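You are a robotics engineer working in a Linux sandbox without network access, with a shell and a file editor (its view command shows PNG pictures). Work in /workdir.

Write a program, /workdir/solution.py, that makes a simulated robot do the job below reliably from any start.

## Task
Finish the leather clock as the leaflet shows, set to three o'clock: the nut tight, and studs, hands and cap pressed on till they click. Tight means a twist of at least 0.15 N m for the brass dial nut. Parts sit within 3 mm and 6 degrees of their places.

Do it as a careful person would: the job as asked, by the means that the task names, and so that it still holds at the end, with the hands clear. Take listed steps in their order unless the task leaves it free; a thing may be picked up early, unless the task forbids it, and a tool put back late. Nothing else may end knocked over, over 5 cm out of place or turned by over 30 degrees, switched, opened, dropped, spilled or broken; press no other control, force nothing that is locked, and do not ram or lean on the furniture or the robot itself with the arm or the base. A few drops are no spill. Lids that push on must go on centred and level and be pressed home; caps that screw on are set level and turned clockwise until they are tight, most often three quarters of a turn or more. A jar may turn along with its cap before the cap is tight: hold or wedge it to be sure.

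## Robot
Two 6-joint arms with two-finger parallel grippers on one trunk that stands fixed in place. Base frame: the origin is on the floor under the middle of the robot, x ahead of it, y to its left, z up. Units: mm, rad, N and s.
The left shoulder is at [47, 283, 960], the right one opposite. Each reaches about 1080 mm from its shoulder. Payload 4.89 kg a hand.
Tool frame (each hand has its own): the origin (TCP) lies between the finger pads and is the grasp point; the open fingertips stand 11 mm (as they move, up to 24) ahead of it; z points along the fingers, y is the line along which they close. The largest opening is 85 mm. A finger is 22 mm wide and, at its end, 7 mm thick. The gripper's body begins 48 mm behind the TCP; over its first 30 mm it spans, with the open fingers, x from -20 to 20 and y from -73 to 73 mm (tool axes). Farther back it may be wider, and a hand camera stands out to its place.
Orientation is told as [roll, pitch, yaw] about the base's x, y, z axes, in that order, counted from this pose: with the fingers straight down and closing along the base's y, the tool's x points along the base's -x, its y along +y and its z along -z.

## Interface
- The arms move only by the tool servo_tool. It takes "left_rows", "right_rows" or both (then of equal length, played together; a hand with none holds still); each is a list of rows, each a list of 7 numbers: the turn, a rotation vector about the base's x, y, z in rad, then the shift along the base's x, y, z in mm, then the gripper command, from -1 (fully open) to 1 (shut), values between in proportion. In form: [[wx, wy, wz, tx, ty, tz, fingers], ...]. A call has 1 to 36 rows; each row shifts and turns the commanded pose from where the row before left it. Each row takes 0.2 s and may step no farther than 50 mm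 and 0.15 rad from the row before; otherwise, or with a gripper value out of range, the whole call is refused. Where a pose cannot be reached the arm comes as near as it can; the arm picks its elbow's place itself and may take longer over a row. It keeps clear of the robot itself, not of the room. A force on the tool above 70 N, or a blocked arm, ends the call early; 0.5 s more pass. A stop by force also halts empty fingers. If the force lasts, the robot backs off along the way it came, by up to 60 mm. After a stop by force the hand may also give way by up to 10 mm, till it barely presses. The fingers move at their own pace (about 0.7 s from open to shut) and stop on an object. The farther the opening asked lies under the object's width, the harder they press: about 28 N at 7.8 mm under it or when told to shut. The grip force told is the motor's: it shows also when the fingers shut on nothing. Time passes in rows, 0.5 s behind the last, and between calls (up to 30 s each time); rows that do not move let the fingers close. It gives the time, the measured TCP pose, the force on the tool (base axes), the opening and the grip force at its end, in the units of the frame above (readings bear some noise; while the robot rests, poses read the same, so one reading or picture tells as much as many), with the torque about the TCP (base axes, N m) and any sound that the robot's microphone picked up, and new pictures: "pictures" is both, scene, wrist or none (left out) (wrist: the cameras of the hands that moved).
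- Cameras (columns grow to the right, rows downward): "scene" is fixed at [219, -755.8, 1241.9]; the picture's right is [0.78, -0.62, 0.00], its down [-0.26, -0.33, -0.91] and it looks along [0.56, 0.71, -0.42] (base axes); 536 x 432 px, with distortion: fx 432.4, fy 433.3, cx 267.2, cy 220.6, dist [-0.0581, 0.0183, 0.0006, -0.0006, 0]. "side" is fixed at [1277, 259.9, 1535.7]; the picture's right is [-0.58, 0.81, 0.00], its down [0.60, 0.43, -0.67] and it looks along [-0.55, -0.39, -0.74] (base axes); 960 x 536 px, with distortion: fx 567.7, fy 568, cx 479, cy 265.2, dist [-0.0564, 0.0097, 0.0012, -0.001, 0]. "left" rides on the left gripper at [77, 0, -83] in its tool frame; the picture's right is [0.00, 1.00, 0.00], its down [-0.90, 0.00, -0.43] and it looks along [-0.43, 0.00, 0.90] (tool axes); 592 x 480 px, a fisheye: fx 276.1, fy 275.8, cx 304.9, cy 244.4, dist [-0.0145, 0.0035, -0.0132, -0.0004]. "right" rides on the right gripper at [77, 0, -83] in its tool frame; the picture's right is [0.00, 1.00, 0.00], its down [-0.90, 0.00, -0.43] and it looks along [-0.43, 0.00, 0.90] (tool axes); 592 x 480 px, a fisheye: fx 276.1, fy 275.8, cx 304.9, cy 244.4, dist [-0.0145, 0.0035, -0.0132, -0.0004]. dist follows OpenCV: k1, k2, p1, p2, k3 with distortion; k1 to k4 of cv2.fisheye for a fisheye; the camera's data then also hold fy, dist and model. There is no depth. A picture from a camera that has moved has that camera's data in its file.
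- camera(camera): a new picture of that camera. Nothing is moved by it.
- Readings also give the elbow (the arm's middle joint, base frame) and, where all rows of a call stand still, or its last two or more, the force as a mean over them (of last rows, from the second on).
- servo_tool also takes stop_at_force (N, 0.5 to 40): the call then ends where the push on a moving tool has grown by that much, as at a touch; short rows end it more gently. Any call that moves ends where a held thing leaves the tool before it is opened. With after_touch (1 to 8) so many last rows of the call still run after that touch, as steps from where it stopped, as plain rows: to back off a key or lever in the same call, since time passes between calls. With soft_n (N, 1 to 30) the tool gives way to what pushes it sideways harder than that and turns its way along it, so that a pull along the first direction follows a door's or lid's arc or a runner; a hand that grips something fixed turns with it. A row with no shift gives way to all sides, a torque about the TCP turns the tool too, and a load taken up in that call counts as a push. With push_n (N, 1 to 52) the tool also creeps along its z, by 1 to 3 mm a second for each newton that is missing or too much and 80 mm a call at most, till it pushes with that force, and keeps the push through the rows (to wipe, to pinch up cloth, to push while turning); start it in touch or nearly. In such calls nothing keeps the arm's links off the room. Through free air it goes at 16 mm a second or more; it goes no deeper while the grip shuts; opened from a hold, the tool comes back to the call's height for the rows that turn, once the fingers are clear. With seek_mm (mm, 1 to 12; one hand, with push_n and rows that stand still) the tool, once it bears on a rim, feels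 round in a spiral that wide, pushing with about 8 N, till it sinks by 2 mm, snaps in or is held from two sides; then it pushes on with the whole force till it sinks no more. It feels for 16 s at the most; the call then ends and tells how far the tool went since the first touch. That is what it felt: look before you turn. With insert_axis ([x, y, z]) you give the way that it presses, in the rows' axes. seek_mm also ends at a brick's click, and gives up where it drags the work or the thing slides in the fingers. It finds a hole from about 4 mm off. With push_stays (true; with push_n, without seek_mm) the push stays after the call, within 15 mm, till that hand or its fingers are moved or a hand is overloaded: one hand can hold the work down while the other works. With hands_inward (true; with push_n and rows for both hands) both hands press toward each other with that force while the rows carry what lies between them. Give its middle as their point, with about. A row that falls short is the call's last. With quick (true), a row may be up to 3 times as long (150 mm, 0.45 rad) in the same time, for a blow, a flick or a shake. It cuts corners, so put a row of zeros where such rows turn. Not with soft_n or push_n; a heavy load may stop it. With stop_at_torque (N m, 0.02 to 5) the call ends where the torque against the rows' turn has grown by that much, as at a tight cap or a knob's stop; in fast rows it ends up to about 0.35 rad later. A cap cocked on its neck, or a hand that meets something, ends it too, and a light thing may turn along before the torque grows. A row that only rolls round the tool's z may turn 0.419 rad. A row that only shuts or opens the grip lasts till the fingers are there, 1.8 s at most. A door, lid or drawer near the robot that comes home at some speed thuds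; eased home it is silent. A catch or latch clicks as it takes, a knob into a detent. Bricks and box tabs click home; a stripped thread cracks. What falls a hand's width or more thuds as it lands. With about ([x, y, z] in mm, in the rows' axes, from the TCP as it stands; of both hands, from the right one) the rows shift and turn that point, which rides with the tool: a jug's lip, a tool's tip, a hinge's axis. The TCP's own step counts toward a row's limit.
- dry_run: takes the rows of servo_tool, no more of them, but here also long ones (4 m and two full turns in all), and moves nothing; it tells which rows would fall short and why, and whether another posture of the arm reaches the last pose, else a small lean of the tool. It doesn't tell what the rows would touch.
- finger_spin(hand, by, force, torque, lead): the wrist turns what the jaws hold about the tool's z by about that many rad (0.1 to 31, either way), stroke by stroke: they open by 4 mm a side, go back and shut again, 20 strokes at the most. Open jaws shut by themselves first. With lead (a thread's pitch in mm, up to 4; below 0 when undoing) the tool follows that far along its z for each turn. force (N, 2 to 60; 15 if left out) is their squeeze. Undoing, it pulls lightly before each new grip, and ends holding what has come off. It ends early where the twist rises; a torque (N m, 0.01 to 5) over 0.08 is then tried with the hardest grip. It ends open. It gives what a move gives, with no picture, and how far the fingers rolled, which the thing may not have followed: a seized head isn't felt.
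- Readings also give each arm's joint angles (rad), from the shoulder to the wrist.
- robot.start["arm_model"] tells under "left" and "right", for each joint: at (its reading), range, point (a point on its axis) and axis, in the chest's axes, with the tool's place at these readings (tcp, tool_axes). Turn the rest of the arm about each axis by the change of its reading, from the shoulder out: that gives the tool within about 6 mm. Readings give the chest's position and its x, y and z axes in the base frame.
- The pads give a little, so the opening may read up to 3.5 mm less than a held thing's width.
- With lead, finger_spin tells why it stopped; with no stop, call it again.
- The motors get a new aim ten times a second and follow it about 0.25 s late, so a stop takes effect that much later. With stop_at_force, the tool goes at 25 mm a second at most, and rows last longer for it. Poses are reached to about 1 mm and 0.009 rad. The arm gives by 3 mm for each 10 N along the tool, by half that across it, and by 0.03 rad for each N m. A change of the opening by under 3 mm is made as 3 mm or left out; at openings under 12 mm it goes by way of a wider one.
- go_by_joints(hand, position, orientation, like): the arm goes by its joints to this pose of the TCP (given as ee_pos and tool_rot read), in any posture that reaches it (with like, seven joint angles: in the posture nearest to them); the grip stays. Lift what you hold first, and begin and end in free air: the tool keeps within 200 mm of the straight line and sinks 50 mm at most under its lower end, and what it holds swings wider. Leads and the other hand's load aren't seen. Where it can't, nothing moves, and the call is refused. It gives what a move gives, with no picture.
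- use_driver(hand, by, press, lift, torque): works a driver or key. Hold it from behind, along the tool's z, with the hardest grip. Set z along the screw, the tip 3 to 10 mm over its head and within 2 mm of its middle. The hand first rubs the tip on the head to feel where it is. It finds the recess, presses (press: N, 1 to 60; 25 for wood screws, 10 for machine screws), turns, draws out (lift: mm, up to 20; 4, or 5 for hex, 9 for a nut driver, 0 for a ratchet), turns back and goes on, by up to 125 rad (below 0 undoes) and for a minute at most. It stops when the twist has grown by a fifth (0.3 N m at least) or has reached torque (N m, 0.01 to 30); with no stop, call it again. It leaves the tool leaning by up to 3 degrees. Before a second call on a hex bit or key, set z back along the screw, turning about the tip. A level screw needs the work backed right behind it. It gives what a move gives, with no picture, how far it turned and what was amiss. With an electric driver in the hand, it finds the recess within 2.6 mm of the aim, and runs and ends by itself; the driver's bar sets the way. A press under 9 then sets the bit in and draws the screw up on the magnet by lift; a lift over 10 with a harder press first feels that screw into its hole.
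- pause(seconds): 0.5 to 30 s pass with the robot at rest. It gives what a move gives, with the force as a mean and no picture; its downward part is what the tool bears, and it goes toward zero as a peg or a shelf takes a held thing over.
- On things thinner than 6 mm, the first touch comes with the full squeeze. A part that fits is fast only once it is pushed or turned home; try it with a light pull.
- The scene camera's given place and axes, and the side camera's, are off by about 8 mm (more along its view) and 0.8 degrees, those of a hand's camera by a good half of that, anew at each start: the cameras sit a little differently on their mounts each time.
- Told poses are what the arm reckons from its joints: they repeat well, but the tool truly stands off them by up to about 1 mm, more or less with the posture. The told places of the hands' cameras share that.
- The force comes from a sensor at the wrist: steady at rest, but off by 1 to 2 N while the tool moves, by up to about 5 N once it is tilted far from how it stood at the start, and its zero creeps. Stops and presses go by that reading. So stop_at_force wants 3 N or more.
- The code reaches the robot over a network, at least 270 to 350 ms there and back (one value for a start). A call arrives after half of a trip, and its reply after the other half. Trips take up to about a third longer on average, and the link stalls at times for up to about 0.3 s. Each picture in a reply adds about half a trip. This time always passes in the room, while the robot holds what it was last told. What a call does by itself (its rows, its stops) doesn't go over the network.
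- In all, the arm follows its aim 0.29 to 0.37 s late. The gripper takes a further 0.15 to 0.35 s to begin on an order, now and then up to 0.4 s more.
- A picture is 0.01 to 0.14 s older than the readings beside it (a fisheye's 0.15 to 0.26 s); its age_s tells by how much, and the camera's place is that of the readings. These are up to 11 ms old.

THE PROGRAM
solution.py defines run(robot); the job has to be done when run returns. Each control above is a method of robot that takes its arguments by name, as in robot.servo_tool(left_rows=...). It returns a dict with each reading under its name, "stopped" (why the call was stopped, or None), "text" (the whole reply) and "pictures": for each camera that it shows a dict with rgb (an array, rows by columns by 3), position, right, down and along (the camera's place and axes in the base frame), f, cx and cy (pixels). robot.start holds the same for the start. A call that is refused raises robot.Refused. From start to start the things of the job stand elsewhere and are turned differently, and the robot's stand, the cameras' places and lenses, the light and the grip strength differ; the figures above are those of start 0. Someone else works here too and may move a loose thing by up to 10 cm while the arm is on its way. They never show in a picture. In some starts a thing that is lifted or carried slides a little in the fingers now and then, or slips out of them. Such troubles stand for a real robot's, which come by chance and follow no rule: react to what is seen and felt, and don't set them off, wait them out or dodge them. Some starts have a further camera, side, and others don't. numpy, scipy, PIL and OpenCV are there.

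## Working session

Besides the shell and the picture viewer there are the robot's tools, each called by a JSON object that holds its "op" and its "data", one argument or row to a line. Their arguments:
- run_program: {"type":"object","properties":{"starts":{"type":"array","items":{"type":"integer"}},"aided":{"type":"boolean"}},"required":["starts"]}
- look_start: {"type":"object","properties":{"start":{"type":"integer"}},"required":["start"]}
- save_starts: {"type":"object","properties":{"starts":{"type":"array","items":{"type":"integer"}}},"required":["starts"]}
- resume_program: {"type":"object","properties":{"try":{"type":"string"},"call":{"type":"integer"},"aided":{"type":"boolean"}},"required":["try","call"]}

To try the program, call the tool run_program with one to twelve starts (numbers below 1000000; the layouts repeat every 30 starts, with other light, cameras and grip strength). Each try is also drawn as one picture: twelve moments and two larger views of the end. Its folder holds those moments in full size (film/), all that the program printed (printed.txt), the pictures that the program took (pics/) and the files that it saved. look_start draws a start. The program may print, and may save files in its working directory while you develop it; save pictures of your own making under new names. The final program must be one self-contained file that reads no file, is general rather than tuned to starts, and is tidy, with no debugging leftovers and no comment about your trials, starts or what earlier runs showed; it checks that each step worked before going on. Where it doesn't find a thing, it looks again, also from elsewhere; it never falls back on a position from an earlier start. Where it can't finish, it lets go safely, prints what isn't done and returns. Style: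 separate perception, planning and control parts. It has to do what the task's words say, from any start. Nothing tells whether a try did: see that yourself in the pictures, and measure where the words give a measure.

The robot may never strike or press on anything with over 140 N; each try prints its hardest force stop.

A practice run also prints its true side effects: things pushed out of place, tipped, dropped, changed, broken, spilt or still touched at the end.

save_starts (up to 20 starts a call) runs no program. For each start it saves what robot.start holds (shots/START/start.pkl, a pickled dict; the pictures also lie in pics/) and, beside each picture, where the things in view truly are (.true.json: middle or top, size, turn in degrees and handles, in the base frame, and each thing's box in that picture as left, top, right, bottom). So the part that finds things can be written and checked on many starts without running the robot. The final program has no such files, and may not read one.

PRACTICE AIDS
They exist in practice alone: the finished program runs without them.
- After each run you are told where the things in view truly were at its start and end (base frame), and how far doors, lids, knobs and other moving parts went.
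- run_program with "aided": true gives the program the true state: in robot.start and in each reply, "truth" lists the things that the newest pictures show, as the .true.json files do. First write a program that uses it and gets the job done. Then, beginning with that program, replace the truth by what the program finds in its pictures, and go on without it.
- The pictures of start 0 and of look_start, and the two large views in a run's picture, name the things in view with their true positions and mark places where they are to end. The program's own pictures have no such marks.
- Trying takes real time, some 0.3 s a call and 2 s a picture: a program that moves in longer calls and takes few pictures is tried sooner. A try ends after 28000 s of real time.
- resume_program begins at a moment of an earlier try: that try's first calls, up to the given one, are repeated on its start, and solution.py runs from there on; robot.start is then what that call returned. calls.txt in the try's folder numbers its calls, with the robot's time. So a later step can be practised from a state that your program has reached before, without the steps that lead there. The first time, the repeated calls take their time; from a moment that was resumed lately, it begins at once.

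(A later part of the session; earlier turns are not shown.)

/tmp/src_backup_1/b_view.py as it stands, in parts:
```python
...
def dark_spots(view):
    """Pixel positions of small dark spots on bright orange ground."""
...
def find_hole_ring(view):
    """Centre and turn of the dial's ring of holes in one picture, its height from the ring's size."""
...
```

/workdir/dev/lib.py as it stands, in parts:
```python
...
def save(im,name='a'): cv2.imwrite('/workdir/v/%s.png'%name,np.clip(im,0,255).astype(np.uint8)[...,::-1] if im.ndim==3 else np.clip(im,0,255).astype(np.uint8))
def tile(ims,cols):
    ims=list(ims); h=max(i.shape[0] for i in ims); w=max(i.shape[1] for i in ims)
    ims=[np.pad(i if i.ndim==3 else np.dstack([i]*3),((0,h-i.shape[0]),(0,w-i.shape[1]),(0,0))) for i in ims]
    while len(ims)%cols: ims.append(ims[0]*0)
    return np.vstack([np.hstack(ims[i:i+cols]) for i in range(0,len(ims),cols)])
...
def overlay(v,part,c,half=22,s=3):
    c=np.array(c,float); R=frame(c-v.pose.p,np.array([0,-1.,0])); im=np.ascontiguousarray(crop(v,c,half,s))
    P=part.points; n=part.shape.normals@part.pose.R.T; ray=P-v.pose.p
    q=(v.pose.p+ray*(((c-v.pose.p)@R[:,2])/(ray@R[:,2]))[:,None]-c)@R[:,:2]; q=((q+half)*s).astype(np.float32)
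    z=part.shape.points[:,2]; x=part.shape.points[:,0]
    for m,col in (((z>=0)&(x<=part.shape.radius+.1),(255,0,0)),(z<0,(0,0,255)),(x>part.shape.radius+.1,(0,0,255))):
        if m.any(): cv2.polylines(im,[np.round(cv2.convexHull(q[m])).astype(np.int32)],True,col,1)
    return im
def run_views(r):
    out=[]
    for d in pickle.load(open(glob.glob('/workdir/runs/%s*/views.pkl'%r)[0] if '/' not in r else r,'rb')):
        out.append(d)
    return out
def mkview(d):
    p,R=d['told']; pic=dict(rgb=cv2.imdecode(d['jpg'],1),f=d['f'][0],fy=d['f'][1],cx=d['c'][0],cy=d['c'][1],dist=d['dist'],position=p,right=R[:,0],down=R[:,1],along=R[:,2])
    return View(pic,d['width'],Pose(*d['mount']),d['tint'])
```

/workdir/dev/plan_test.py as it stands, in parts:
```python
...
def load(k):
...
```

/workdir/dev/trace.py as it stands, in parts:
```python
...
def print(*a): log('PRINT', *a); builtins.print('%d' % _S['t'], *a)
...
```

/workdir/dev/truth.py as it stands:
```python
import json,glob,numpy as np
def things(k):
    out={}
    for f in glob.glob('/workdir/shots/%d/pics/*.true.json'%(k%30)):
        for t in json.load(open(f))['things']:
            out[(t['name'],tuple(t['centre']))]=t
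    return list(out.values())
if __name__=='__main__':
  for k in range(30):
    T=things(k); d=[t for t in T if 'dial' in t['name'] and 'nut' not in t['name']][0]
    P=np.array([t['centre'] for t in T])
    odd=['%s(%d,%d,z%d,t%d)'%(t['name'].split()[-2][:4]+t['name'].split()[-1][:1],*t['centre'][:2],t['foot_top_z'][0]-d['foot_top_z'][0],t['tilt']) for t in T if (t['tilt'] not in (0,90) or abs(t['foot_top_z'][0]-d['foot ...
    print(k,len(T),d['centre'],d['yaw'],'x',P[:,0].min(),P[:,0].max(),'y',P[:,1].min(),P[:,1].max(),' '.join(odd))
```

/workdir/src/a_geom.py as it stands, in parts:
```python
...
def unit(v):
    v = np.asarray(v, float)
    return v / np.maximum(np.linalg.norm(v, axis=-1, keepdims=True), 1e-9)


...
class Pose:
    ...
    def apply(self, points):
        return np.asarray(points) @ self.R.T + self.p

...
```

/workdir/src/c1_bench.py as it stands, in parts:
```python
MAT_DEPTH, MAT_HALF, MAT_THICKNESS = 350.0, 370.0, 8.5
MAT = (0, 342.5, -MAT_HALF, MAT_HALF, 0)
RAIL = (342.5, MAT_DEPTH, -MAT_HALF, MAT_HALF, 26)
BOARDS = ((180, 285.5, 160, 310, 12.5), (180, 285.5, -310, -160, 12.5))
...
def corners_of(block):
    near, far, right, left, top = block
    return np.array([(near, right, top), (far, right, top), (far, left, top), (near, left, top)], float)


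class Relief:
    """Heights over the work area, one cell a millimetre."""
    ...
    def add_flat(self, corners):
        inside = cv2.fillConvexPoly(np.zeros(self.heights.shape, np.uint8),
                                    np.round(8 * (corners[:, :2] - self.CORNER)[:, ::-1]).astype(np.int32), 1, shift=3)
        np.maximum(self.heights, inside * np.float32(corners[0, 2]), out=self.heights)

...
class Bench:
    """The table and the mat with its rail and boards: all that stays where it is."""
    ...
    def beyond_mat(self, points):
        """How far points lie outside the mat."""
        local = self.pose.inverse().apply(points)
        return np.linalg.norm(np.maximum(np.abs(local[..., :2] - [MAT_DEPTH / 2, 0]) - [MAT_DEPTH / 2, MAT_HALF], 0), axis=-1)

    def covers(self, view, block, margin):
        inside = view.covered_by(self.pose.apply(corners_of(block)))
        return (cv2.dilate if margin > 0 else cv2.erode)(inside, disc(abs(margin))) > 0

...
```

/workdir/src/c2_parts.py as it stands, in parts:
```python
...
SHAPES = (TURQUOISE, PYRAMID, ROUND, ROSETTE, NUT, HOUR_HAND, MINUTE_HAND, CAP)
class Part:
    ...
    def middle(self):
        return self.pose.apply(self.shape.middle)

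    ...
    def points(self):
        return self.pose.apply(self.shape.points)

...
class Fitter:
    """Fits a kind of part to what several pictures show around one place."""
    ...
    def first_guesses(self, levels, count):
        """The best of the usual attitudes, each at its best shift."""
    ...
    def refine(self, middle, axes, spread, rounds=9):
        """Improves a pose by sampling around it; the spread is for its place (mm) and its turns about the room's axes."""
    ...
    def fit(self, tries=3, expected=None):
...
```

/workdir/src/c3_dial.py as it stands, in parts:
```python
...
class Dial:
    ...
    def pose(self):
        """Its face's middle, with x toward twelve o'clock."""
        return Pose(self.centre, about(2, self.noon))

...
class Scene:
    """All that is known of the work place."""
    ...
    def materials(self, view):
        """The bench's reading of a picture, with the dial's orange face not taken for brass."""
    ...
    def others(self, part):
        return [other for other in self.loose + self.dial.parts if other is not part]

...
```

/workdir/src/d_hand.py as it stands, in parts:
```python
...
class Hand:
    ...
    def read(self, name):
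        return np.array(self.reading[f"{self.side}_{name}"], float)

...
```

```bash
cd /workdir && cat dev/sv.py; cat dev/lib.py | head -60; python dev/sv.py 021_start18 179 181 182 184 185 188; tail -12 runs/021_start18/printed.txt | cut -c1-300; sed -n '757,765p' runs/021_start18/calls.txt | cut -c1-260
```

```text
# sv.py RUN n n n ... : tile of views (numbers as in the log, 1-based)
exec(open('/workdir/dev/lib.py').read())
ims=[];D=None
for a in sys.argv[1:]:
    if '_' in a: D=run_views(a); continue
    im=cv2.imdecode(D[int(a)-1]['jpg'],1)[20:420,40:560].copy(); cv2.putText(im,a,(5,20),0,.6,(255,255,0),2); ims.append(im)
im=tile(ims,min(3,len(ims)) if len(ims)!=4 else 2)
save(im if im.shape[1]<1100 else cv2.resize(im,None,fx=.75,fy=.75,interpolation=cv2.INTER_AREA))
import pickle,glob,os,time,sys
for _f in sorted(glob.glob('/workdir/src/[abc]*_*.py')): exec(compile(open(_f).read(),_f,'exec'))
sys.path.insert(0,'/workdir/dev')
from truth import things
np.set_printoptions(precision=2,suppress=True,linewidth=170)
IDENT=Pose(np.zeros(3),np.eye(3))
def save(im,name='a'): cv2.imwrite('/workdir/v/%s.png'%name,np.clip(im,0,255).astype(np.uint8)[...,::-1] if im.ndim==3 else np.clip(im,0,255).astype(np.uint8))
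def tile(ims,cols):
    ims=list(ims); h=max(i.shape[0] for i in ims); w=max(i.shape[1] for i in ims)
    ims=[np.pad(i if i.ndim==3 else np.dstack([i]*3),((0,h-i.shape[0]),(0,w-i.shape[1]),(0,0))) for i in ims]
    while len(ims)%cols: ims.append(ims[0]*0)
    return np.vstack([np.hstack(ims[i:i+cols]) for i in range(0,len(ims),cols)])
def mosaic0(views,xs,ys,z,p=8):
    G=level_grid(xs,ys,z); num=0;den=1e-12
    for v in views:
        c,ok=v.sample(G); d=v.pose.p-G; w=ok*(d[...,2]/np.linalg.norm(d,axis=-1))**p/(d[...,2]/200)**4
        num=num+c*w[...,None]; den=den+w
    return num/den[...,None]
KS=[1,2,3,5,7,9,11,13,14,15,17,22,26,27,28]
def closeups(D):
    out={}
    for d in D:
        if d['tag']=='close': out.setdefault(tuple(d['thing']['centre']),[]).append(d)
    res=[]
    for c,ds in out.items():
        t0=ds[0]['thing']; t=min([t for t in ds[1]['truth'] if t['name']==t0['name']] or [t0],key=lambda t:np.linalg.norm(np.array(t['centre'])-c))
        res.append((t,[d['view'] for d in ds]))
    return res
def crop(v,c,half=22,s=3):
    c=np.array(c,float); R=frame(c-v.pose.p,np.array([0,-1.,0])); a=np.arange(-half,half,1/s)
    return v.sample(c+a[None,:,None]*R[:,0]+a[:,None,None]*R[:,1])[0]
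def get(k):
    D,cal=pickle.load(open('/workdir/dev/cache%d.pkl'%k,'rb'))
    cal={s:(Pose(*cal[s][:2]),cal[s][2]) for s in SIDES}
    for d in D: d['view']=View(d['pic'],d['width'],cal[d['side']][0])
    for s in SIDES:
        t=mat_tint([d['view'] for d in D if d['side']==s and d['tag']=='cal'],cal[s][1])
        for d in D:
            if d['side']==s: d['view'].tint=t
    return D,cal
NAMES={'round silver stud':ROUND,'black pyramid stud':PYRAMID,'short hour hand':HOUR_HAND,'leather rosette':ROSETTE,'brass dial nut':NUT,'turquoise stud':TURQUOISE}
def scene(k):
    D,cal=get(k); V=[d['view'] for d in D if d['tag']=='survey']
    B=Bench(find_mat(V,cal['left'][1][2]-30),V)
    return D,cal,V,B
def true_dial(d):
    t=[t for t in d['truth'] if t['name']=='leather clock dial']
    if not t: return None
    a=np.radians(t[0]['yaw']+90); return Dial(np.r_[t[0]['centre'][:2],773.4]-11*heading(a),a)
def bbox_centre(p):
    s=p.shape; return p.pose.apply((s.points.min(0)+s.points.max(0))/2)
def overlay(v,part,c,half=22,s=3):
    c=np.array(c,float); R=frame(c-v.pose.p,np.array([0,-1.,0])); im=np.ascontiguousarray(crop(v,c,half,s))
    P=part.points; n=part.shape.normals@part.pose.R.T; ray=P-v.pose.p
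    q=(v.pose.p+ray*(((c-v.pose.p)@R[:,2])/(ray@R[:,2]))[:,None]-c)@R[:,:2]; q=((q+half)*s).astype(np.float32)
    z=part.shape.points[:,2]; x=part.shape.points[:,0]
    for m,col in (((z>=0)&(x<=part.shape.radius+.1),(255,0,0)),(z<0,(0,0,255)),(x>part.shape.radius+.1,(0,0,255))):
        if m.any(): cv2.polylines(im,[np.round(cv2.convexHull(q[m])).astype(np.int32)],True,col,1)
    return im
def run_views(r):
2071 minute hand: the fingers did not close on it as they should; trying again
2756 Giving up: the minute hand could not be put on. Not done: minute hand, cap.
757 2058.9 s camera
758 2061.7 s servo_tool
759 2063.1 s servo_tool
760 2065.8 s servo_tool
761 2067.6 s servo_tool
762 2069.2 s servo_tool
763 2071.2 s servo_tool
764 2074.5 s servo_tool
765 2074.8 s camera
```

View /workdir/v/a.png

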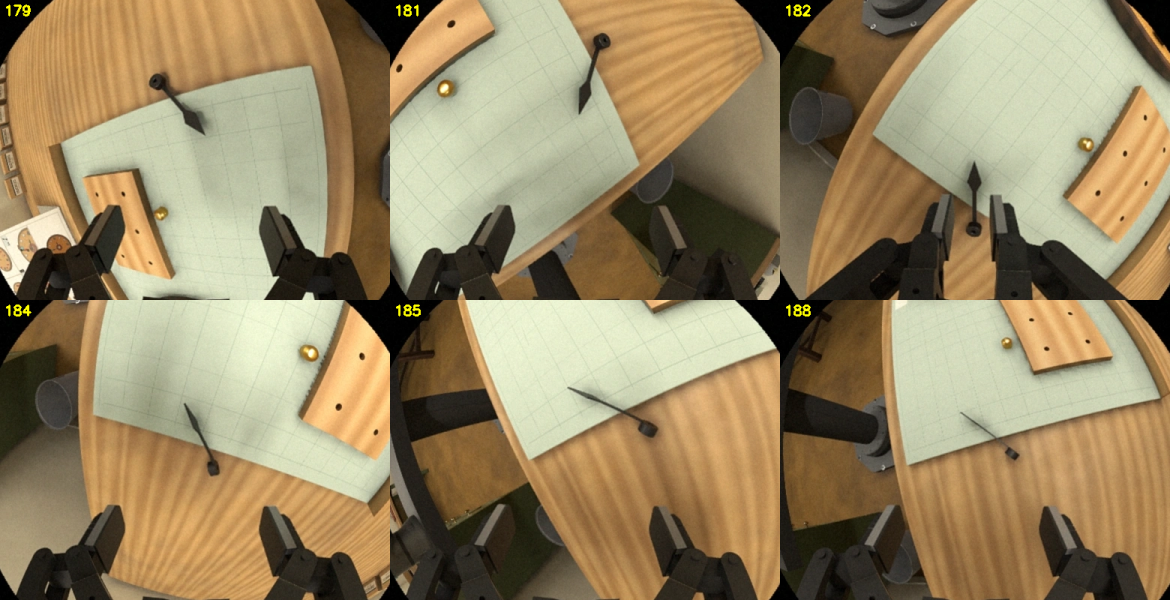

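```bash
cd /workdir && sed -n '60,200p' dev/lib.py; ls dev; cat dev/truth.py | head -40; grep -n "minute" runs/021_start18/log.txt | head -3
```

```text
def run_views(r):
    out=[]
    for d in pickle.load(open(glob.glob('/workdir/runs/%s*/views.pkl'%r)[0] if '/' not in r else r,'rb')):
        out.append(d)
    return out
def mkview(d):
    p,R=d['told']; pic=dict(rgb=cv2.imdecode(d['jpg'],1),f=d['f'][0],fy=d['f'][1],cx=d['c'][0],cy=d['c'][1],dist=d['dist'],position=p,right=R[:,0],down=R[:,1],along=R[:,2])
    return View(pic,d['width'],Pose(*d['mount']),d['tint'])
base.py
build.sh
cache1.pkl
cache11.pkl
cache13.pkl
cache14.pkl
cache15.pkl
cache17.pkl
cache2.pkl
cache22.pkl
cache26.pkl
cache27.pkl
cache28.pkl
cache3.pkl
cache5.pkl
cache7.pkl
cache9.pkl
cal0.py
cal1.py
dbg1.py
dial_test.py
e1.py
e10.py
e11.py
e12.py
e2.py
e3.py
e4.py
e5.py
e6.py
e7.py
e8.py
e9.py
fd.sh
find_test.py
fit_report.py
fit_test.py
ft.sh
lib.py
plan_test.py
sheet.py
show.py
sv.py
t1.py
t2.py
t3.py
tools.py
trace.py
truth.py
import json,glob,numpy as np
def things(k):
    out={}
    for f in glob.glob('/workdir/shots/%d/pics/*.true.json'%(k%30)):
        for t in json.load(open(f))['things']:
            out[(t['name'],tuple(t['centre']))]=t
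    return list(out.values())
if __name__=='__main__':
  for k in range(30):
    T=things(k); d=[t for t in T if 'dial' in t['name'] and 'nut' not in t['name']][0]
    P=np.array([t['centre'] for t in T])
    odd=['%s(%d,%d,z%d,t%d)'%(t['name'].split()[-2][:4]+t['name'].split()[-1][:1],*t['centre'][:2],t['foot_top_z'][0]-d['foot_top_z'][0],t['tilt']) for t in T if (t['tilt'] not in (0,90) or abs(t['foot_top_z'][0]-d['foot_top_z'][0])>2)]
    print(k,len(T),d['centre'],d['yaw'],'x',P[:,0].min(),P[:,0].max(),'y',P[:,1].min(),P[:,1].max(),' '.join(odd))
209: 2035 c748 SEAT minute hand real 1605
210: 2048 c754   fit minute hand [ 711.3 -371.9  754.2] tilt 12 b-53 fill 0.75 merit 423 moved 1.7  v181
213: 2071 c763 PRINT minute hand: the fingers did not close on it as they should; trying again
```

```bash
cd /workdir && cat >> dev/lib.py <<'EOF'
class Replay:
    """scene + views of the fits logged in a run"""
    def __init__(s,run):
        s.D=run_views(run); s.F,s.maps=pickle.load(open('/workdir/runs/%s/fits.pkl'%run,'rb')); s.V={}
    def view(s,n):
        if n not in s.V: s.V[n]=mkview(s.D[n])
        return s.V[n]
    def part(s,t): return Part([x for x in SHAPES if x.name==t[0]][0],Pose(t[1],t[2]),fill=t[3],trust=t[4])
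    def at(s,vlast):
        """the fit whose log line says v<vlast>"""
        return [f for f in s.F if f['views'] and f['views'][-1]==vlast-1 and f['leeway']>5][0]
    def scene(s,f):
        st=f['state']; B=Bench.__new__(Bench); B.pose=Pose(*st['mat']); B.level=B.pose.p[2]; B.table=B.level-MAT_THICKNESS; B.table_edge=st['edge']
        B.ground=Relief(np.repeat((B.table*(Relief.XS>=B.table_edge))[:,None],len(Relief.YS),1))
        for block in (MAT,RAIL)+BOARDS: B.ground.add_flat(B.pose.apply(corners_of(block)))
        B.clutter,B.sheets=[cv2.resize(m.astype(np.float32),None,fx=2,fy=2,interpolation=0) for m in s.maps]
        d=Dial(*st['dial']); d.fitted=[([x for x in SHAPES if x.name==n][0],Pose(p,R)) for n,p,R in st['fitted']]
        sc=Scene(B,d); sc.loose=[s.part(t) for t in st['loose']]
        me=[p for p in sc.loose if np.allclose(p.pose.p,f['part'][1])]
        return sc,(me[0] if me else s.part(f['part'])),[s.view(n) for n in f['views']]
def dp(p): return '%s %s tilt %d x%s score %.0f fill %.2f merit %.0f'%(p.shape.name,p.middle,np.degrees(p.tilt),p.pose.R[:,0],p.score,p.fill,p.merit)
EOF
cat > dev/r1.py <<'EOF'
exec(open('/workdir/dev/lib.py').read())
R=Replay('021_start18'); ims=[]
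for vl in (181,186):
    f=R.at(vl); sc,part,views=R.scene(f); print(dp(part)); fit=R.part(f['fit']); print(dp(fit))
    place=np.r_[part.middle[:2],max(part.points[:,2].min(),sc.bench.table)+8]
    F=Fitter(part.shape,place,views,sc,sc.others(part),9.0)
    print(place,sc.bench.level,sc.bench.beyond_mat(part.middle))
    for lv in ([sc.bench.table],[sc.bench.level]):
        for m,a in F.first_guesses(lv,4): print(lv,dp(F.refine(m,a,(1,1,1,2.5,2.5,2))))
    ims+=[overlay(v,fit,fit.pose.apply([30,0,0]),50,3) for v in views]
save(tile(ims,3))
EOF
python dev/r1.py
```

```text
minute hand [ 711.7  -370.3   753.91] tilt 9 x[ 0.59 -0.79 -0.17] score 0 fill 0.66 merit 0
minute hand [ 711.26 -371.87  754.17] tilt 12 x[ 0.59 -0.78 -0.21] score 0 fill 0.75 merit 0
[ 711.7  -370.3   745.96] 743.3873731514182 0.0
[np.float64(734.8873731514182)] minute hand [ 711.59 -370.89  751.01] tilt 6 x[ 0.58 -0.81 -0.12] score 383 fill 0.68 merit 383
[np.float64(734.8873731514182)] minute hand [ 712.63 -372.47  748.54] tilt 31 x[ 0.47 -0.72  0.52] score 2 fill 0.00 merit 2
[np.float64(734.8873731514182)] minute hand [ 713.92 -374.56  749.01] tilt 51 x[-0.37  0.51  0.78] score -32 fill -0.07 merit -32
[np.float64(743.3873731514182)] minute hand [ 711.24 -371.45  751.79] tilt 8 x[ 0.59 -0.8  -0.14] score 397 fill 0.70 merit 397
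[np.float64(743.3873731514182)] minute hand [ 709.97 -371.71  750.6 ] tilt 52 x[ 0.59 -0.2   0.78] score 59 fill 0.13 merit 59
[np.float64(743.3873731514182)] minute hand [ 712.16 -371.01  750.08] tilt 55 x[ 0.02 -0.59  0.81] score 43 fill 0.10 merit 43
[np.float64(743.3873731514182)] minute hand [ 712.19 -373.55  749.58] tilt 86 x[-0.35 -0.1   0.93] score 50 fill 0.16 merit 50
minute hand [ 711.26 -371.87  754.17] tilt 12 x[ 0.59 -0.78 -0.21] score 0 fill 0.75 merit 0
minute hand [ 711.95 -371.5   753.85] tilt 11 x[ 0.54 -0.82 -0.19] score 0 fill 0.09 merit 0
[ 711.26 -371.87  743.22] 743.3873731514182 0.0
[np.float64(734.8873731514182)] minute hand [ 710.98 -372.52  747.08] tilt 3 x[ 0.57 -0.82 -0.03] score -3 fill -0.01 merit -3
[np.float64(734.8873731514182)] minute hand [ 710.73 -372.64  750.36] tilt 53 x[ 0.54 -0.31  0.78] score -180 fill -0.41 merit -180
[np.float64(734.8873731514182)] minute hand [ 712.95 -372.16  750.53] tilt 41 x[ 0.13 -0.74  0.66] score -221 fill -0.45 merit -221
[np.float64(734.8873731514182)] minute hand [ 713.98 -377.67  750.58] tilt 59 x[-0.06  0.59  0.8 ] score -212 fill -0.54 merit -212
[np.float64(743.3873731514182)] minute hand [ 712.98 -370.3   749.94] tilt 5 x[ 0.52 -0.85 -0.09] score 12 fill 0.02 merit 12
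[np.float64(743.3873731514182)] minute hand [ 710.47 -371.71  750.31] tilt 61 x[ 0.5  -0.19  0.85] score -149 fill -0.38 merit -149
[np.float64(743.3873731514182)] minute hand [ 711.53 -372.68  751.49] tilt 51 x[ 0.04 -0.64  0.76] score -178 fill -0.40 merit -178
[np.float64(743.3873731514182)] minute hand [ 712.72 -374.69  750.13] tilt 96 x[-0.3  -0.22  0.93] score -139 fill -0.43 merit -139
```

View /workdir/v/a.png

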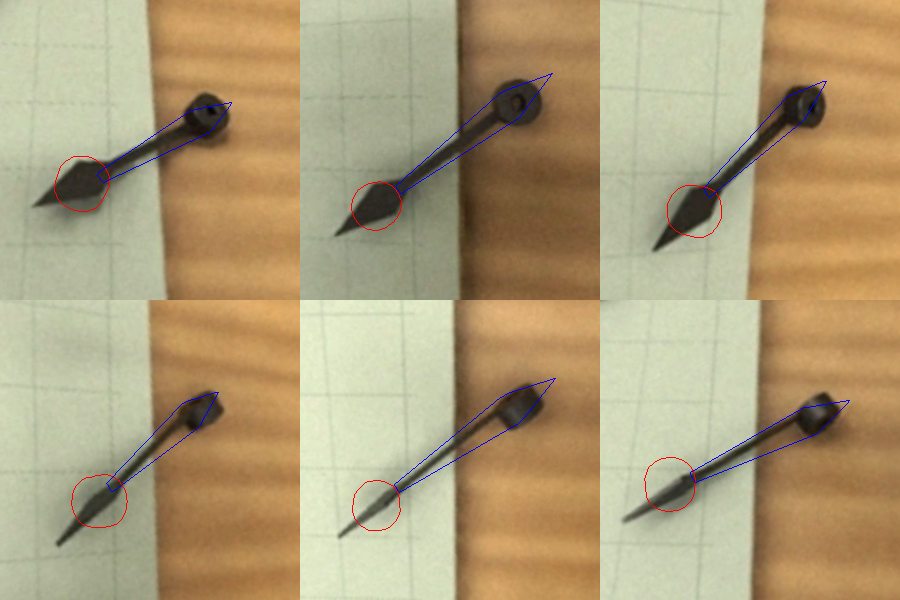

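```bash
cd /workdir && cat runs/021_start1/log.txt | cut -c1-200; for k in 5 26 27; do echo == $k; grep -B4 -A4 "no longer" runs/021_start$k/log.txt | cut -c1-170; done; python dev/sv.py 021_start1 1 2 3 4 5 6
```

```text
   22 c11 PRINT Giving up: the dial is nowhere to be seen. Not done: turquoise stud at 12 o'clock, pyramid stud at 3 o'clock, pyramid stud at 6 o'clock, pyramid stud at 9 o'clock, round stud at 1 o'cl
   28 c12 END real 18
== 5
 1384 c552     follow 22 err [ 0.5  0.3 15. ] tool [ -0.4   0.4 -15. ] dF [-0.3  0.2  1. ] STOP
 1386 c553 SEAT round stud at 10 o'clock real 1110
 1399 c559   fit round stud [973.9 230.2 742.8] tilt 90 b-122 fill 0.66 merit 79 moved 0.8 truth d[-0.1  1.4  0.2] tilt 90 v140
 1399 c559   move left cost 2.65 risk 0 el 78 lean 86 w 0.00 0.00 pull [23.8 -5.5  0. ]
 1408 c562 PRINT round stud at 10 o'clock: the round stud is no longer where it was; trying again
 1412 c564   find_dial [782.5 -29.4 773.1] -0.11 v142
 1427 c570   fit round stud [974.3 230.2 742.9] tilt 89 b-121 fill 0.61 merit 67 moved 0.3 truth d[-0.4  1.4  0.1] tilt 90 v145
 1427 c570   move left cost 5.06 risk 4.96 el 76 lean 97 w 20.00 28.00 rest [648.2 306.1 753.2] tilt 89 
 1437 c573   last look [-0.2  0.   0. ] offset [ 0.3 -0.3  0.4] v146
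== 26
  688 c268   last look [ 0.1 -0.   0. ] offset [ 0.  -0.3  0.4] v80
  697 c272   held [ 7.8  0.  21.9] vs plan [ 0.2  0.  -0.2] w 15.60
  733 c284   fit round stud [ 645.3 -108.7  753.3] tilt 49 b-31 fill 0.80 merit 87 moved 2.5 truth d[ 1.3 -0.9  0.3] tilt 51 v83
  733 c284   move right cost 0.77 risk 0.73 el 35 lean 4 w 16 24.00 seat 
  742 c287 PRINT round stud at 1 o'clock: the round stud is no longer where it was; trying again
  745 c289   find_dial [786.   21.8 772.9] 358.58 v85
  769 c296   fit round stud [951.   26.5 751.2] tilt 90 b1 fill 0.80 merit 119 moved 3.8 truth d[1.  0.6 0.8] tilt 90 v88
  769 c296   move left cost 7.89 risk 3.21 el 70 lean 110 w 16 24.00 rest [ 656.  -185.4  753.1] tilt 49 
  787 c298     follow  err [-1.3  1.8 -0.2] tool [-1.3 -1.9 -0.3] dF [-2.9 -1.6  0.1] 
--
  882 c339     follow 22 err [ 0.4  0.4 14.3] tool [ -1.5   0.3 -14.2] dF [-1.2  0.1  3. ] STOP
  883 c340 SEAT round stud at 2 o'clock real 756
  895 c346   fit round stud [979.6 -59.5 743.3] tilt 83 b50 fill 1.04 merit 153 moved 1.7 truth d[ 0.9 -0.4  0.2] tilt 90 v98
  895 c346   move right cost 4.06 risk 0 el 68 lean 98 w 0.00 0.00 pull [ 16.6 -12.4   0. ]
  904 c349 PRINT round stud at 2 o'clock: the round stud is no longer where it was; trying again
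  908 c351   find_dial [786.4  22.  772.9] 358.53 v100
  930 c358   fit round stud [713.4 220.8 751.2] tilt 90 b104 fill 0.84 merit 123 moved 3.8 truth d[0.6 0.1 0.8] tilt 90 v103
  930 c358   move left cost 2.78 risk 0.32 el 79 lean 80 w 16 24.00 rest [ 745.2 -303.7  749.7] tilt 49 
  947 c360     follow  err [-1.6 -1.9 -0.1] tool [1.4 2.1 0.3] dF [4.  1.8 0.4] 
--
 1165 c448     follow 22 err [-0.5  0.3 14.6] tool [  0.5   0.1 -14.6] dF [-0.5  0.2  3.3] STOP
 1167 c449 SEAT round stud at 5 o'clock real 943
 1185 c456   fit round stud [ 645.3 -108.7  753.3] tilt 49 b-31 fill 0.82 merit 90 moved 0.1 truth d[ 1.3 -0.9  0.3] tilt 51 v123
 1185 c456   move right cost 0.65 risk 0.65 el 40 lean 0 w 16 24.00 seat 
 1193 c459 PRINT round stud at 5 o'clock: the round stud is no longer where it was; trying again
 1196 c461   find_dial [786.5  22.1 772.9] 358.65 v125
 1208 c467   fit round stud [979.6 -59.  743.1] tilt 81 b49 fill 1.06 merit 109 moved 0.6 truth d[ 0.9 -1.   0.5] tilt 90 v128
 1208 c467   move right cost 4.08 risk 0 el 66 lean 102 w 0.00 0.00 pull [19.3  0.5  0. ]
 1214 c470   last look [-0.5  0.2  0. ] offset [-1.4  0.3 -0.3] v129
== 27
 1386 c539   last look [ 0.4 -0.2  0. ] offset [ 0.7 -1.3 -0.3] v154
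 1396 c544   held [10.2  0.  19.8] vs plan [-0.4  0.   0.6] w 15.60
 1423 c555   fit round stud [ 654.6 -267.6  753.8] tilt 49 b-29 fill 0.91 merit 108 moved 0.6 truth d[-1.   1.1 -0.2] tilt 50 v157
 1423 c555   move right cost 0.65 risk 0.65 el 40 lean 0 w 16 24.00 seat 
 1431 c558 PRINT round stud at 2 o'clock: the round stud is no longer where it was; trying again
 1435 c560   find_dial [791.8 -44.7 773.5] 360.06 v159
 1452 c566   fit round stud [ 774.2 -319.5  751.7] tilt 90 b141 fill 0.88 merit 130 moved 0.4 truth d[-1.4  2.   0.3] tilt 90 v162
 1452 c566   move right cost 2.61 risk 0.21 el 90 lean 90 w 16 24.00 rest [ 652.7 -324.   750.3] tilt 49 
 1463 c569   last look [0.1 0.2 0. ] offset [ 0.8 -1.  -0.1] v163
```

View /workdir/v/a.png

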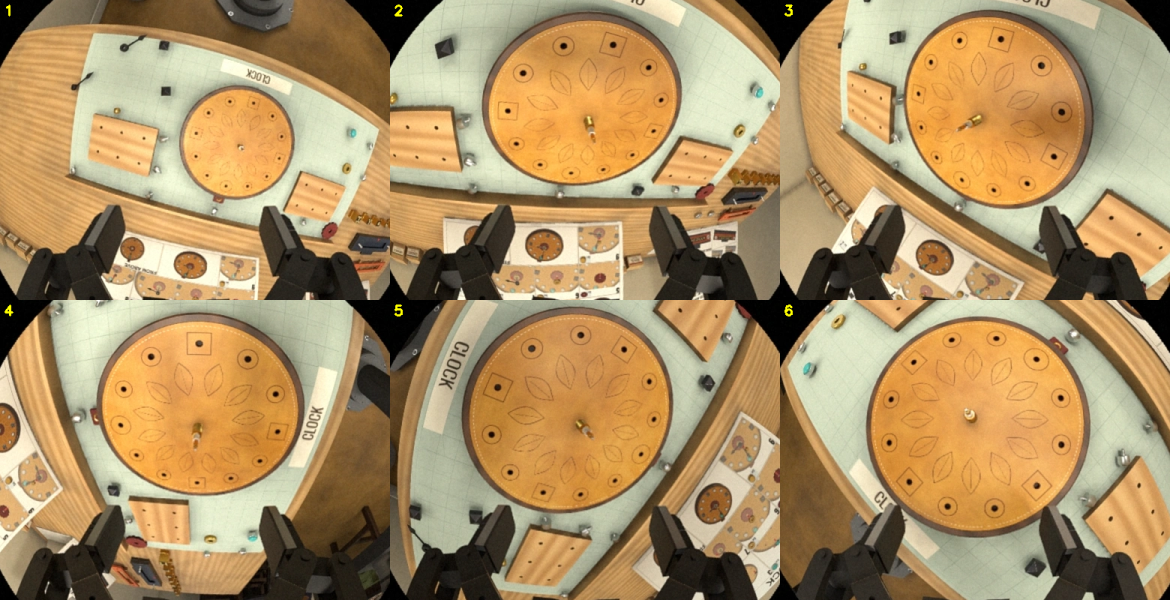

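```bash
cd /workdir && python - <<'EOF'
import pickle,glob,numpy as np
for k in range(30):
    s=pickle.load(open('shots/%d/start.pkl'%k,'rb'))
    print(k,np.round(s['left_ee_pos']),np.round(s['right_ee_pos']),np.round(s['chest position']),end=' | ' if k%2==0 else '\n')
EOF
python dev/sv.py 021_start5 141 021_start26 84 99 124 021_start27 158 157
```

```text
0 [ 670.  226. 1049.] [ 546. -280. 1054.] [  0.   0. 960.] | 1 [546. 130. 994.] [ 618. -366. 1091.] [ -0.  -0. 960.]
2 [ 540.  150. 1074.] [ 522. -204. 1093.] [  0.   0. 960.] | 3 [ 642.  181. 1002.] [ 633. -333. 1017.] [  0.  -0. 960.]
4 [ 602.  182. 1040.] [ 656. -412. 1077.] [  0.  -0. 960.] | 5 [ 572.  262. 1052.] [ 638. -327. 1030.] [  0.   0. 960.]
6 [ 518.  213. 1022.] [ 515. -222. 1077.] [  0.  -0. 960.] | 7 [ 587.  256. 1059.] [ 541. -150. 1023.] [  0.   0. 960.]
8 [ 621.  290. 1056.] [ 534. -297. 1075.] [  0.  -0. 960.] | 9 [ 616.  332. 1044.] [ 391. -610. 1006.] [ -0.  -0. 960.]
10 [ 626.  271. 1026.] [ 632. -308. 1008.] [ -0.   0. 960.] | 11 [ 647.  323. 1046.] [ 665. -259. 1082.] [  0.   0. 960.]
12 [ 537.  162. 1043.] [ 556. -392. 1013.] [  0.   0. 960.] | 13 [ 590.  310. 1023.] [ 526. -192. 1059.] [ -0.  -0. 960.]
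14 [ 556.   72. 1099.] [ 499. -388. 1039.] [ -0.  -0. 960.] | 15 [ 568.  312. 1077.] [ 535. -167. 1059.] [ -0.   0. 960.]
16 [ 654.  242. 1028.] [ 592. -200. 1058.] [ -0.   0. 960.] | 17 [ 683.  290. 1004.] [ 653. -361. 1058.] [ -0.   0. 960.]
18 [ 546.  124. 1080.] [ 609. -317. 1062.] [  0.  -0. 960.] | 19 [ 536.  164. 1085.] [ 574. -208. 1065.] [  0.   0. 960.]
20 [ 521.  206. 1040.] [ 662. -259. 1090.] [ -0.   0. 960.] | 21 [ 546.  288. 1014.] [ 634. -218. 1085.] [  0.  -0. 960.]
22 [547. 124. 997.] [ 528. -419. 1053.] [  0.   0. 960.] | 23 [ 506.  242. 1095.] [ 651. -288. 1011.] [  0.  -0. 960.]
24 [ 632.  234. 1074.] [ 689. -265. 1048.] [  0.   0. 960.] | 25 [ 690.  358. 1030.] [ 537. -166. 1012.] [  0.   0. 960.]
26 [ 664.  300. 1092.] [ 581. -322. 1026.] [ -0.  -0. 960.] | 27 [ 660.  254. 1054.] [ 649. -329. 1000.] [  0.   0. 960.]
28 [ 559.  215. 1001.] [ 550. -244. 1063.] [  0.   0. 960.] | 29 [ 535.  168. 1026.] [ 660. -352. 1078.] [ -0.  -0. 960.]
```

View /workdir/v/a.png

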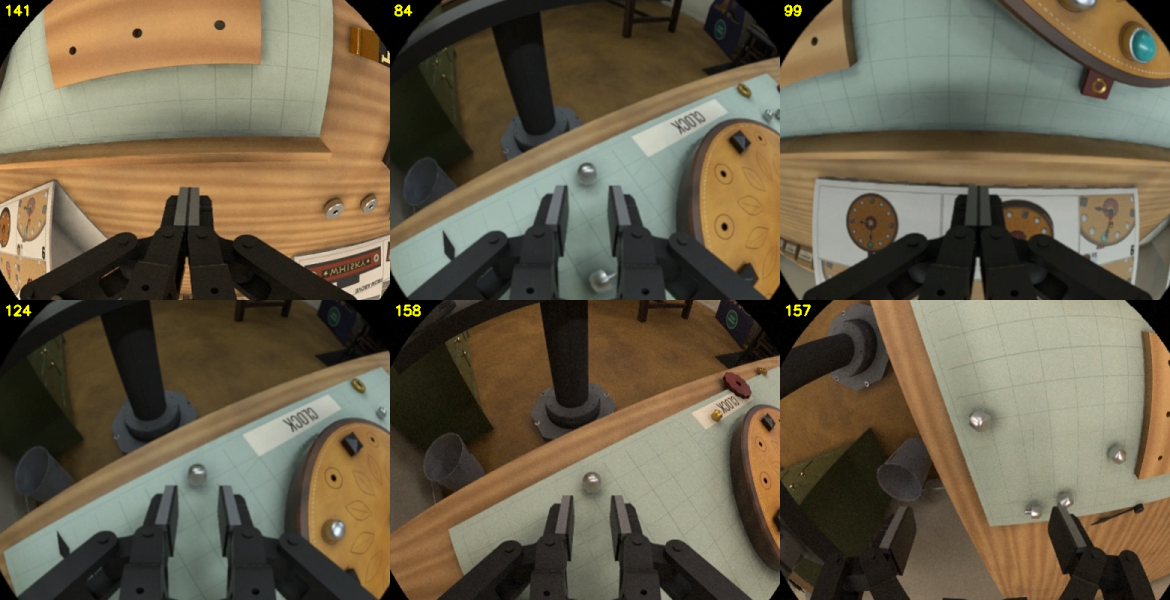

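```bash
cd /workdir && sed -i "s#glob.glob('/workdir/runs/%s\*/views.pkl'%r)\[0\] if '/' not in r else r#'/workdir/runs/%s/views.pkl'%r#" dev/lib.py && cat > dev/r2.py <<'EOF'
exec(open('/workdir/dev/lib.py').read())
D=run_views('021_start1'); ims=[]
for d in D:
    v=mkview(d); s=dark_spots(v); print(d['side'],v.pose.p,len(s),find_hole_ring(v))
    im=v.rgb.copy()
    for p in s: cv2.circle(im,tuple(int(x) for x in p),5,(0,0,255),1)
    ims.append(im[20:420,40:560])
R=Replay('021_start26')
for vl,n in ((83,83),(123,123)):
    f=R.at(vl); sc,part,views=R.scene(f); fit=R.part(f['fit']); v=R.view(n)
    F=Fitter(fit.shape,fit.middle,[v],sc,sc.others(part),3.0); print(dp(F.refine(fit.middle,fit.pose.R,(.9,.9,0,0,0,0),7)),fit.middle)
m=sc.materials(v); ims.append(np.dstack([m[...,0],m[...,1],sc.bench.covers(v,MAT,4)*.5])[20:420,40:560]*255)
save(cv2.resize(tile(ims,3),None,fx=.75,fy=.75,interpolation=cv2.INTER_AREA))
EOF
python dev/r2.py
```

```text
right [ 718.7 -119.1 1180.9] 7 None
right [ 720.2   60.1 1181.7] 12 None
right [ 779.8 -249.7 1181.2] 9 None
right [ 640.3  -30.  1181.2] 13 None
right [ 800.2  -29.9 1181.1] 13 None
round stud [ 642.68 -107.08  753.25] tilt 49 x[ 0.45 -0.48 -0.75] score 118 fill 0.91 merit 118 [ 645.3  -108.71  753.25]
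round stud [ 642.59 -106.92  753.25] tilt 49 x[ 0.42 -0.52 -0.74] score 98 fill 0.87 merit 98 [ 645.35 -108.67  753.25]
```

View /workdir/v/a.png

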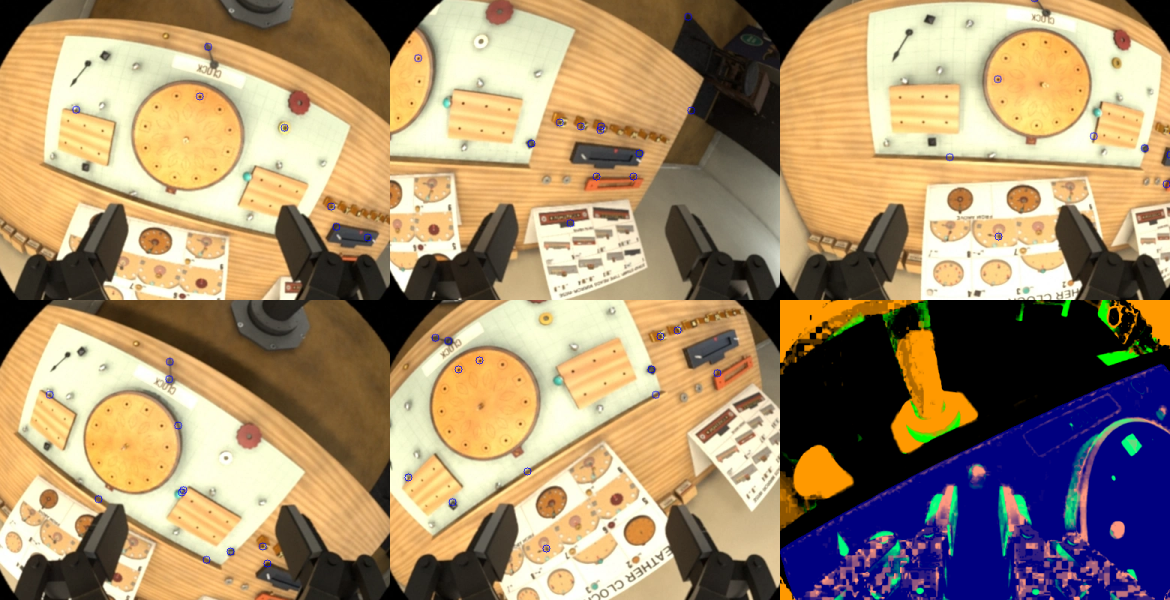

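```bash
cd /workdir && cat > dev/r3.py <<'EOF'
exec(open('/workdir/dev/lib.py').read())
ims=[]
for run,vl in (('021_start26',83),('021_start26',123),('021_start27',157)):
    R=Replay(run); f=R.at(vl); sc,part,views=R.scene(f); fit=R.part(f['fit']); v=R.view(vl)
    g=Fitter(fit.shape,fit.middle,[v],sc,sc.others(part),3.0).refine(fit.middle,fit.pose.R,(.9,.9,0,0,0,0),7)
    ims+=[overlay(w,fit,fit.middle,18,5) for w in views+[v]]+[overlay(v,g,fit.middle,18,5)]
    print(unit(v.pose.p-fit.middle),np.linalg.norm(v.pose.p-fit.middle),g.middle-fit.middle)
save(tile(ims,5))
EOF
python dev/r3.py; for k in 5 8 18 26 27; do grep -E "move|last look|held|in at" runs/021_start$k/log.txt | grep -A3 -E "el [2-4][0-9] .*seat" | grep -v "^--" | awk '{$1="";$2=""; printf "%s", $0; if ($0~/in at/) print ""}' | sed -E 's/cost [0-9.]+ risk [0-9.]+//; s/w 16 24.00 seat//; s/offset \[[^]]*\]//; s/held \[[^]]*\]//; s/v[0-9]+//g; s/  +/ /g; s/gap [0-9.]+//' | cut -c1-170; done
```

```text
[ 0.39 -0.24  0.89] 163.7072902191163 [-2.62  1.63  0.  ]
[ 0.32 -0.19  0.93] 164.1447294932108 [-2.76  1.74  0.  ]
[ 0.29 -0.18  0.94] 173.54849810552497 [-3.05  1.77  0.  ]
 move left el 44 lean 0 w 18 26.00 seat last look [-0.4 -0.2 0. ] vs plan [ 0.1 0. -0.5] w 17.90 in at [ 0.4 -0.1 1.4] tool [-0.4 -0.1 0. ]  pecks 0 w 17.90 
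 move right el 40 lean 0 last look [-0.2 -0.6 0. ] vs plan [-0.1 0. 0.1] w 16.00 in at [-0.4 -0.3 1.5] tool [ 0.3 -0.4 0. ]  pecks 0 w 16.00 
 move right el 40 lean 0 last look [0.4 0.4 0. ] vs plan [-0. 0. 0.6] w 15.70 in at [-0.4 0. 2.3] tool [ 0.4 -0.2 0. ]  pecks 0 w 15.70 
 move right el 40 lean 0 last look [ 0.2 -0.1 0. ] vs plan [0.5 0. 0.1] w 16.00 in at [-0.5 0. 2.2] tool [ 0.4 -0.3 0. ]  pecks 0 w 16.00 
 move right el 40 lean 0 last look [-1. 0.8 0. ] vs plan [ 0.4 0. -0.3] w 16.00 in at [-0.7 0.8 1.5] tool [1.1 0.1 0. ]  pecks 0 w 16.00 
 move left el 40 lean 0 last look [-0.5 -0.4 0. ] vs plan [-0.4 0. 0. ] w 15.70 in at [0.1 0.4 2. ] tool [-0.2 0.3 0. ]  pecks 0 w 15.70 
 move left el 40 lean 0 last look [-0.6 -0.2 0. ] vs plan [-0.5 0. 0.1] w 16.00 in at [0.2 0.1 1.7] tool [-0.2 -0. 0. ]  pecks 0 w 16.00 
 move left el 40 lean 0 last look [-0.8 -0.1 0. ] vs plan [-0.5 0. 0.5] w 15.70 in at [-0.2 0. 1.7] tool [0.2 0.1 0. ]  pecks 0 w 15.70 
 move left el 35 lean 4 last look [-0.8 -0.2 0. ] vs plan [ 0.3 0. -0.4] w 16.00 in at [-0.2 0. 1.9] tool [-0.1 0.1 -0. ]  pecks 0 w 16.00 
 move right el 40 lean 0 last look [-0.6 -0.4 0. ] vs plan [-0.2 0. 0.4] w 16.00 in at [0.4 0.2 2.3] tool [-0.2 0.4 0. ]  pecks 0 w 15.60 
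 move right el 40 lean 0 last look [-0.6 -0.1 0. ] vs plan [ 0.1 0. -0.1] w 15.60 in at [0.2 0.5 2.6] tool [0. 0.6 0. ]  pecks 0 w 15.60 
 move right el 40 lean 0 last look [-0.6 -0.6 0. ] vs plan [-0.2 0. 0.7] w 16.00 in at [0.3 0.5 1.6] tool [-0.6 -0.2 0. ]  pecks 0 w 16.00 
 move right el 40 lean 0 last look [-0.2 -0.3 0. ] vs plan [ 0.1 0. -0.5] w 16.00 in at [0.1 0.1 2.5] tool [-0. 0.2 0. ]  pecks 0 w 16.00 
 move left el 40 lean 0 last look [-0.5 0.1 0. ] vs plan [0.4 0. 0.2] w 16.00 in at [0.1 0.1 2.3] tool [-0.1 0. 0. ]  pecks 0 w 16.00 
 move left el 40 lean 0 last look [-0.6 -0. 0. ] vs plan [0.4 0. 0.7] w 16.00 in at [-0.1 0.2 1.8] tool [-0.1 0.2 0. ]  pecks 0 w 16.00 
 move left el 40 lean 0 last look [-0.4 -0.5 0. ] vs plan [-0.1 0. 0.3] w 16.00 in at [0.7 0.7 2.1] tool [-0.6 0.8 0. ]  pecks 0 w 16.00 
 move left el 45 lean 4 last look [-0.5 0.2 0. ] vs plan [-0.3 0. 0. ] w 16.00 in at [0.2 0.3 1.5] tool [-0.2 0.3 0. ]  pecks 0 w 16.00 
 move right el 40 lean 0 last look [-0.2 0. 0. ] vs plan [-0.2 0. -0.5] w 16.00 in at [-0.1 -0.2 2.5] tool [-0. -0.2 0. ]  pecks 0 w 16.00 
 move right el 40 lean 0 last look [-1.3 -0.1 0. ] vs plan [0.5 0. 0.5] w 16.00 in at [-0. -0.1 2. ] tool [-0. -0.1 0. ]  pecks 0 w 16.00 
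 move left el 40 lean 0 last look [-0.2 -0.3 0. ] vs plan [0.3 0. 0.2] w 15.70 in at [ 0.3 -0.4 2. ] tool [-0. -0.4 0. ]  pecks 0 w 15.70 
 move left el 40 lean 0 last look [-0.4 -0.3 0. ] vs plan [0.5 0. 0.3] w 16.00 in at [ 0.2 -0.1 2. ] tool [-0.2 -0.2 0. ]  pecks 0 w 16.00 
 move left el 40 lean 0 last look [-0.4 0.1 0. ] vs plan [-0.2 0. -0. ] w 16.00 in at [ 0.5 -0.5 2. ] tool [-0.2 -0.6 0. ]  pecks 0 w 16.00 
 move left el 40 lean 0 last look [-0.6 -0.3 0. ] vs plan [ 0.2 0. -0.4] w 15.70 in at [0.8 0.1 1.6] tool [-0.6 -0.5 0. ]  pecks 0 w 15.70 
 move left el 40 lean 0 last look [-0.2 -0.5 0. ] vs plan [0.3 0. 0.1] w 16.00 in at [0.3 0.3 2.3] tool [-0.4 0.1 0. ]  pecks 0 w 16.00 
 move left el 35 lean 4 last look [-0.7 -0.4 0. ] vs plan [-0.1 0. 0. ] w 16.00 in at [-0.4 -0.1 1.7] tool [-0.1 0.4 -0. ]  pecks 0 w 16.00 
 move left el 49 lean 4 w 18 26.00 seat last look [-0.2 -0.1 0. ] vs plan [0.8 0. 0.5] w 18.00 in at [-0.3 -0.7 2.1] tool [-0.7 -0.3 0.1]  pecks 0 w 18.00 
 move left el 44 lean 0 w 18 26.00 seat last look [ 0.3 -0.1 0. ] vs plan [-0.5 0. -0.2] w 18.00 in at [ 0.7 -0.4 1.8] tool [-0.7 -0.3 0. ]  pecks 0 w 18.00 
 move right el 35 lean 4 fit round stud [951. 26.5 751.2] tilt 90 b1 fill 0.80 merit 119 moved 3.8 truth d[1. 0.6 0.8] tilt 90 move left cost 7.89 risk 3.21 el 70 lean 11
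 move right el 40 lean 0 last look [-0.3 0.1 0. ] vs plan [-0.3 0. -0. ] w 16.00 in at [ 0.3 -0.1 1.4] tool [-0.3 -0.1 0. ]  pecks 0 w 16.00 
 move left el 40 lean 0 last look [-0.5 -0.5 0. ] vs plan [0. 0. 0.4] w 16.00 in at [-0.1 -0.2 1.9] tool [ 0.2 -0.1 0. ]  pecks 0 w 16.00 
 move right el 40 lean 0 fit round stud [979.6 -59. 743.1] tilt 81 b49 fill 1.06 merit 109 moved 0.6 truth d[ 0.9 -1. 0.5] tilt 90 move right cost 4.08 risk 0 el 66 lean 
 move right el 45 lean 4 last look [-0.8 -0.3 0. ] vs plan [0.5 0. 0.1] w 16.00 in at [ 0.4 -0.4 2. ] tool [-0.5 -0.1 0. ]  pecks 0 w 16.00 
 move left el 40 lean 0 last look [ 0. -0.4 0. ] vs plan [-0.4 0. -0.2] w 16.00 in at [-0.1 0.2 2.4] tool [-0.1 0.2 0. ]  pecks 0 w 16.00 
 move left el 40 lean 0 last look [-0.1 -0.1 0. ] vs plan [-0.4 0. 0.1] w 15.60 in at [0.3 0.3 1.7] tool [-0.4 0.1 0. ]  pecks 0 w 15.60 
 move left el 40 lean 0 last look [ 0.1 -0.3 0. ] vs plan [0.3 0. 0.6] w 15.60 in at [0.2 0. 2.2] tool [-0.2 0.1 0. ]  pecks 0 w 15.60 
 move right el 40 lean 0 last look [-0.5 -0.3 0. ] vs plan [-0.3 0. -0.5] w 16.00 in at [0. 0.2 2.3] tool [0. 0.2 0. ]  pecks 0 w 16.00 
 move right el 40 lean 0 fit round stud [ 774.2 -319.5 751.7] tilt 90 b141 fill 0.88 merit 130 moved 0.4 truth d[-1.4 2. 0.3] tilt 90 move right cost 2.61 risk 0.21 el 90
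 move right el 40 lean 0 last look [-0.6 0.2 0. ] vs plan [-0.2 0. 1.3] w 15.60 in at [-0.3 -0.1 1.4] tool [ 0.2 -0.3 0. ]  pecks 0 w 15.60 
 move right el 40 lean 0 last look [-1. 1.5 0. ] vs plan [-0.3 0. -0. ] w 16.00 in at [-1. -0.4 4.6] tool [ 1. -0.1 0. ]  pecks 1 w 16.00 
 move right el 40 lean 0 last look [-0.2 -0.2 0. ] vs plan [ 0.4 0. -0.2] w 16.00 in at [-0.2 -0. 1.7] tool [0.1 0.2 0. ]  pecks 0 w 16.00 
 move left el 40 lean 0 last look [-0.5 0.1 0. ] vs plan [-0.3 0. 0.1] w 15.60 in at [0.6 0.2 1.5] tool [-0.6 -0.3 0. ]  pecks 0 w 15.60 
 move left el 40 lean 0 last look [-0.2 -0. 0. ] vs plan [ 0.2 0. -0.1] w 15.60 in at [-0.2 0.3 1.2] tool [0.1 0.4 0. ]  pecks 0 w 15.60 
 move right el 45 lean 4 last look [ 0.2 -0.2 0. ] vs plan [ 0.6 0. -0.1] w 16.00 in at [-0. 0.4 2.2] tool [-0.2 0.3 0. ]  pecks 0 w 16.00 
```

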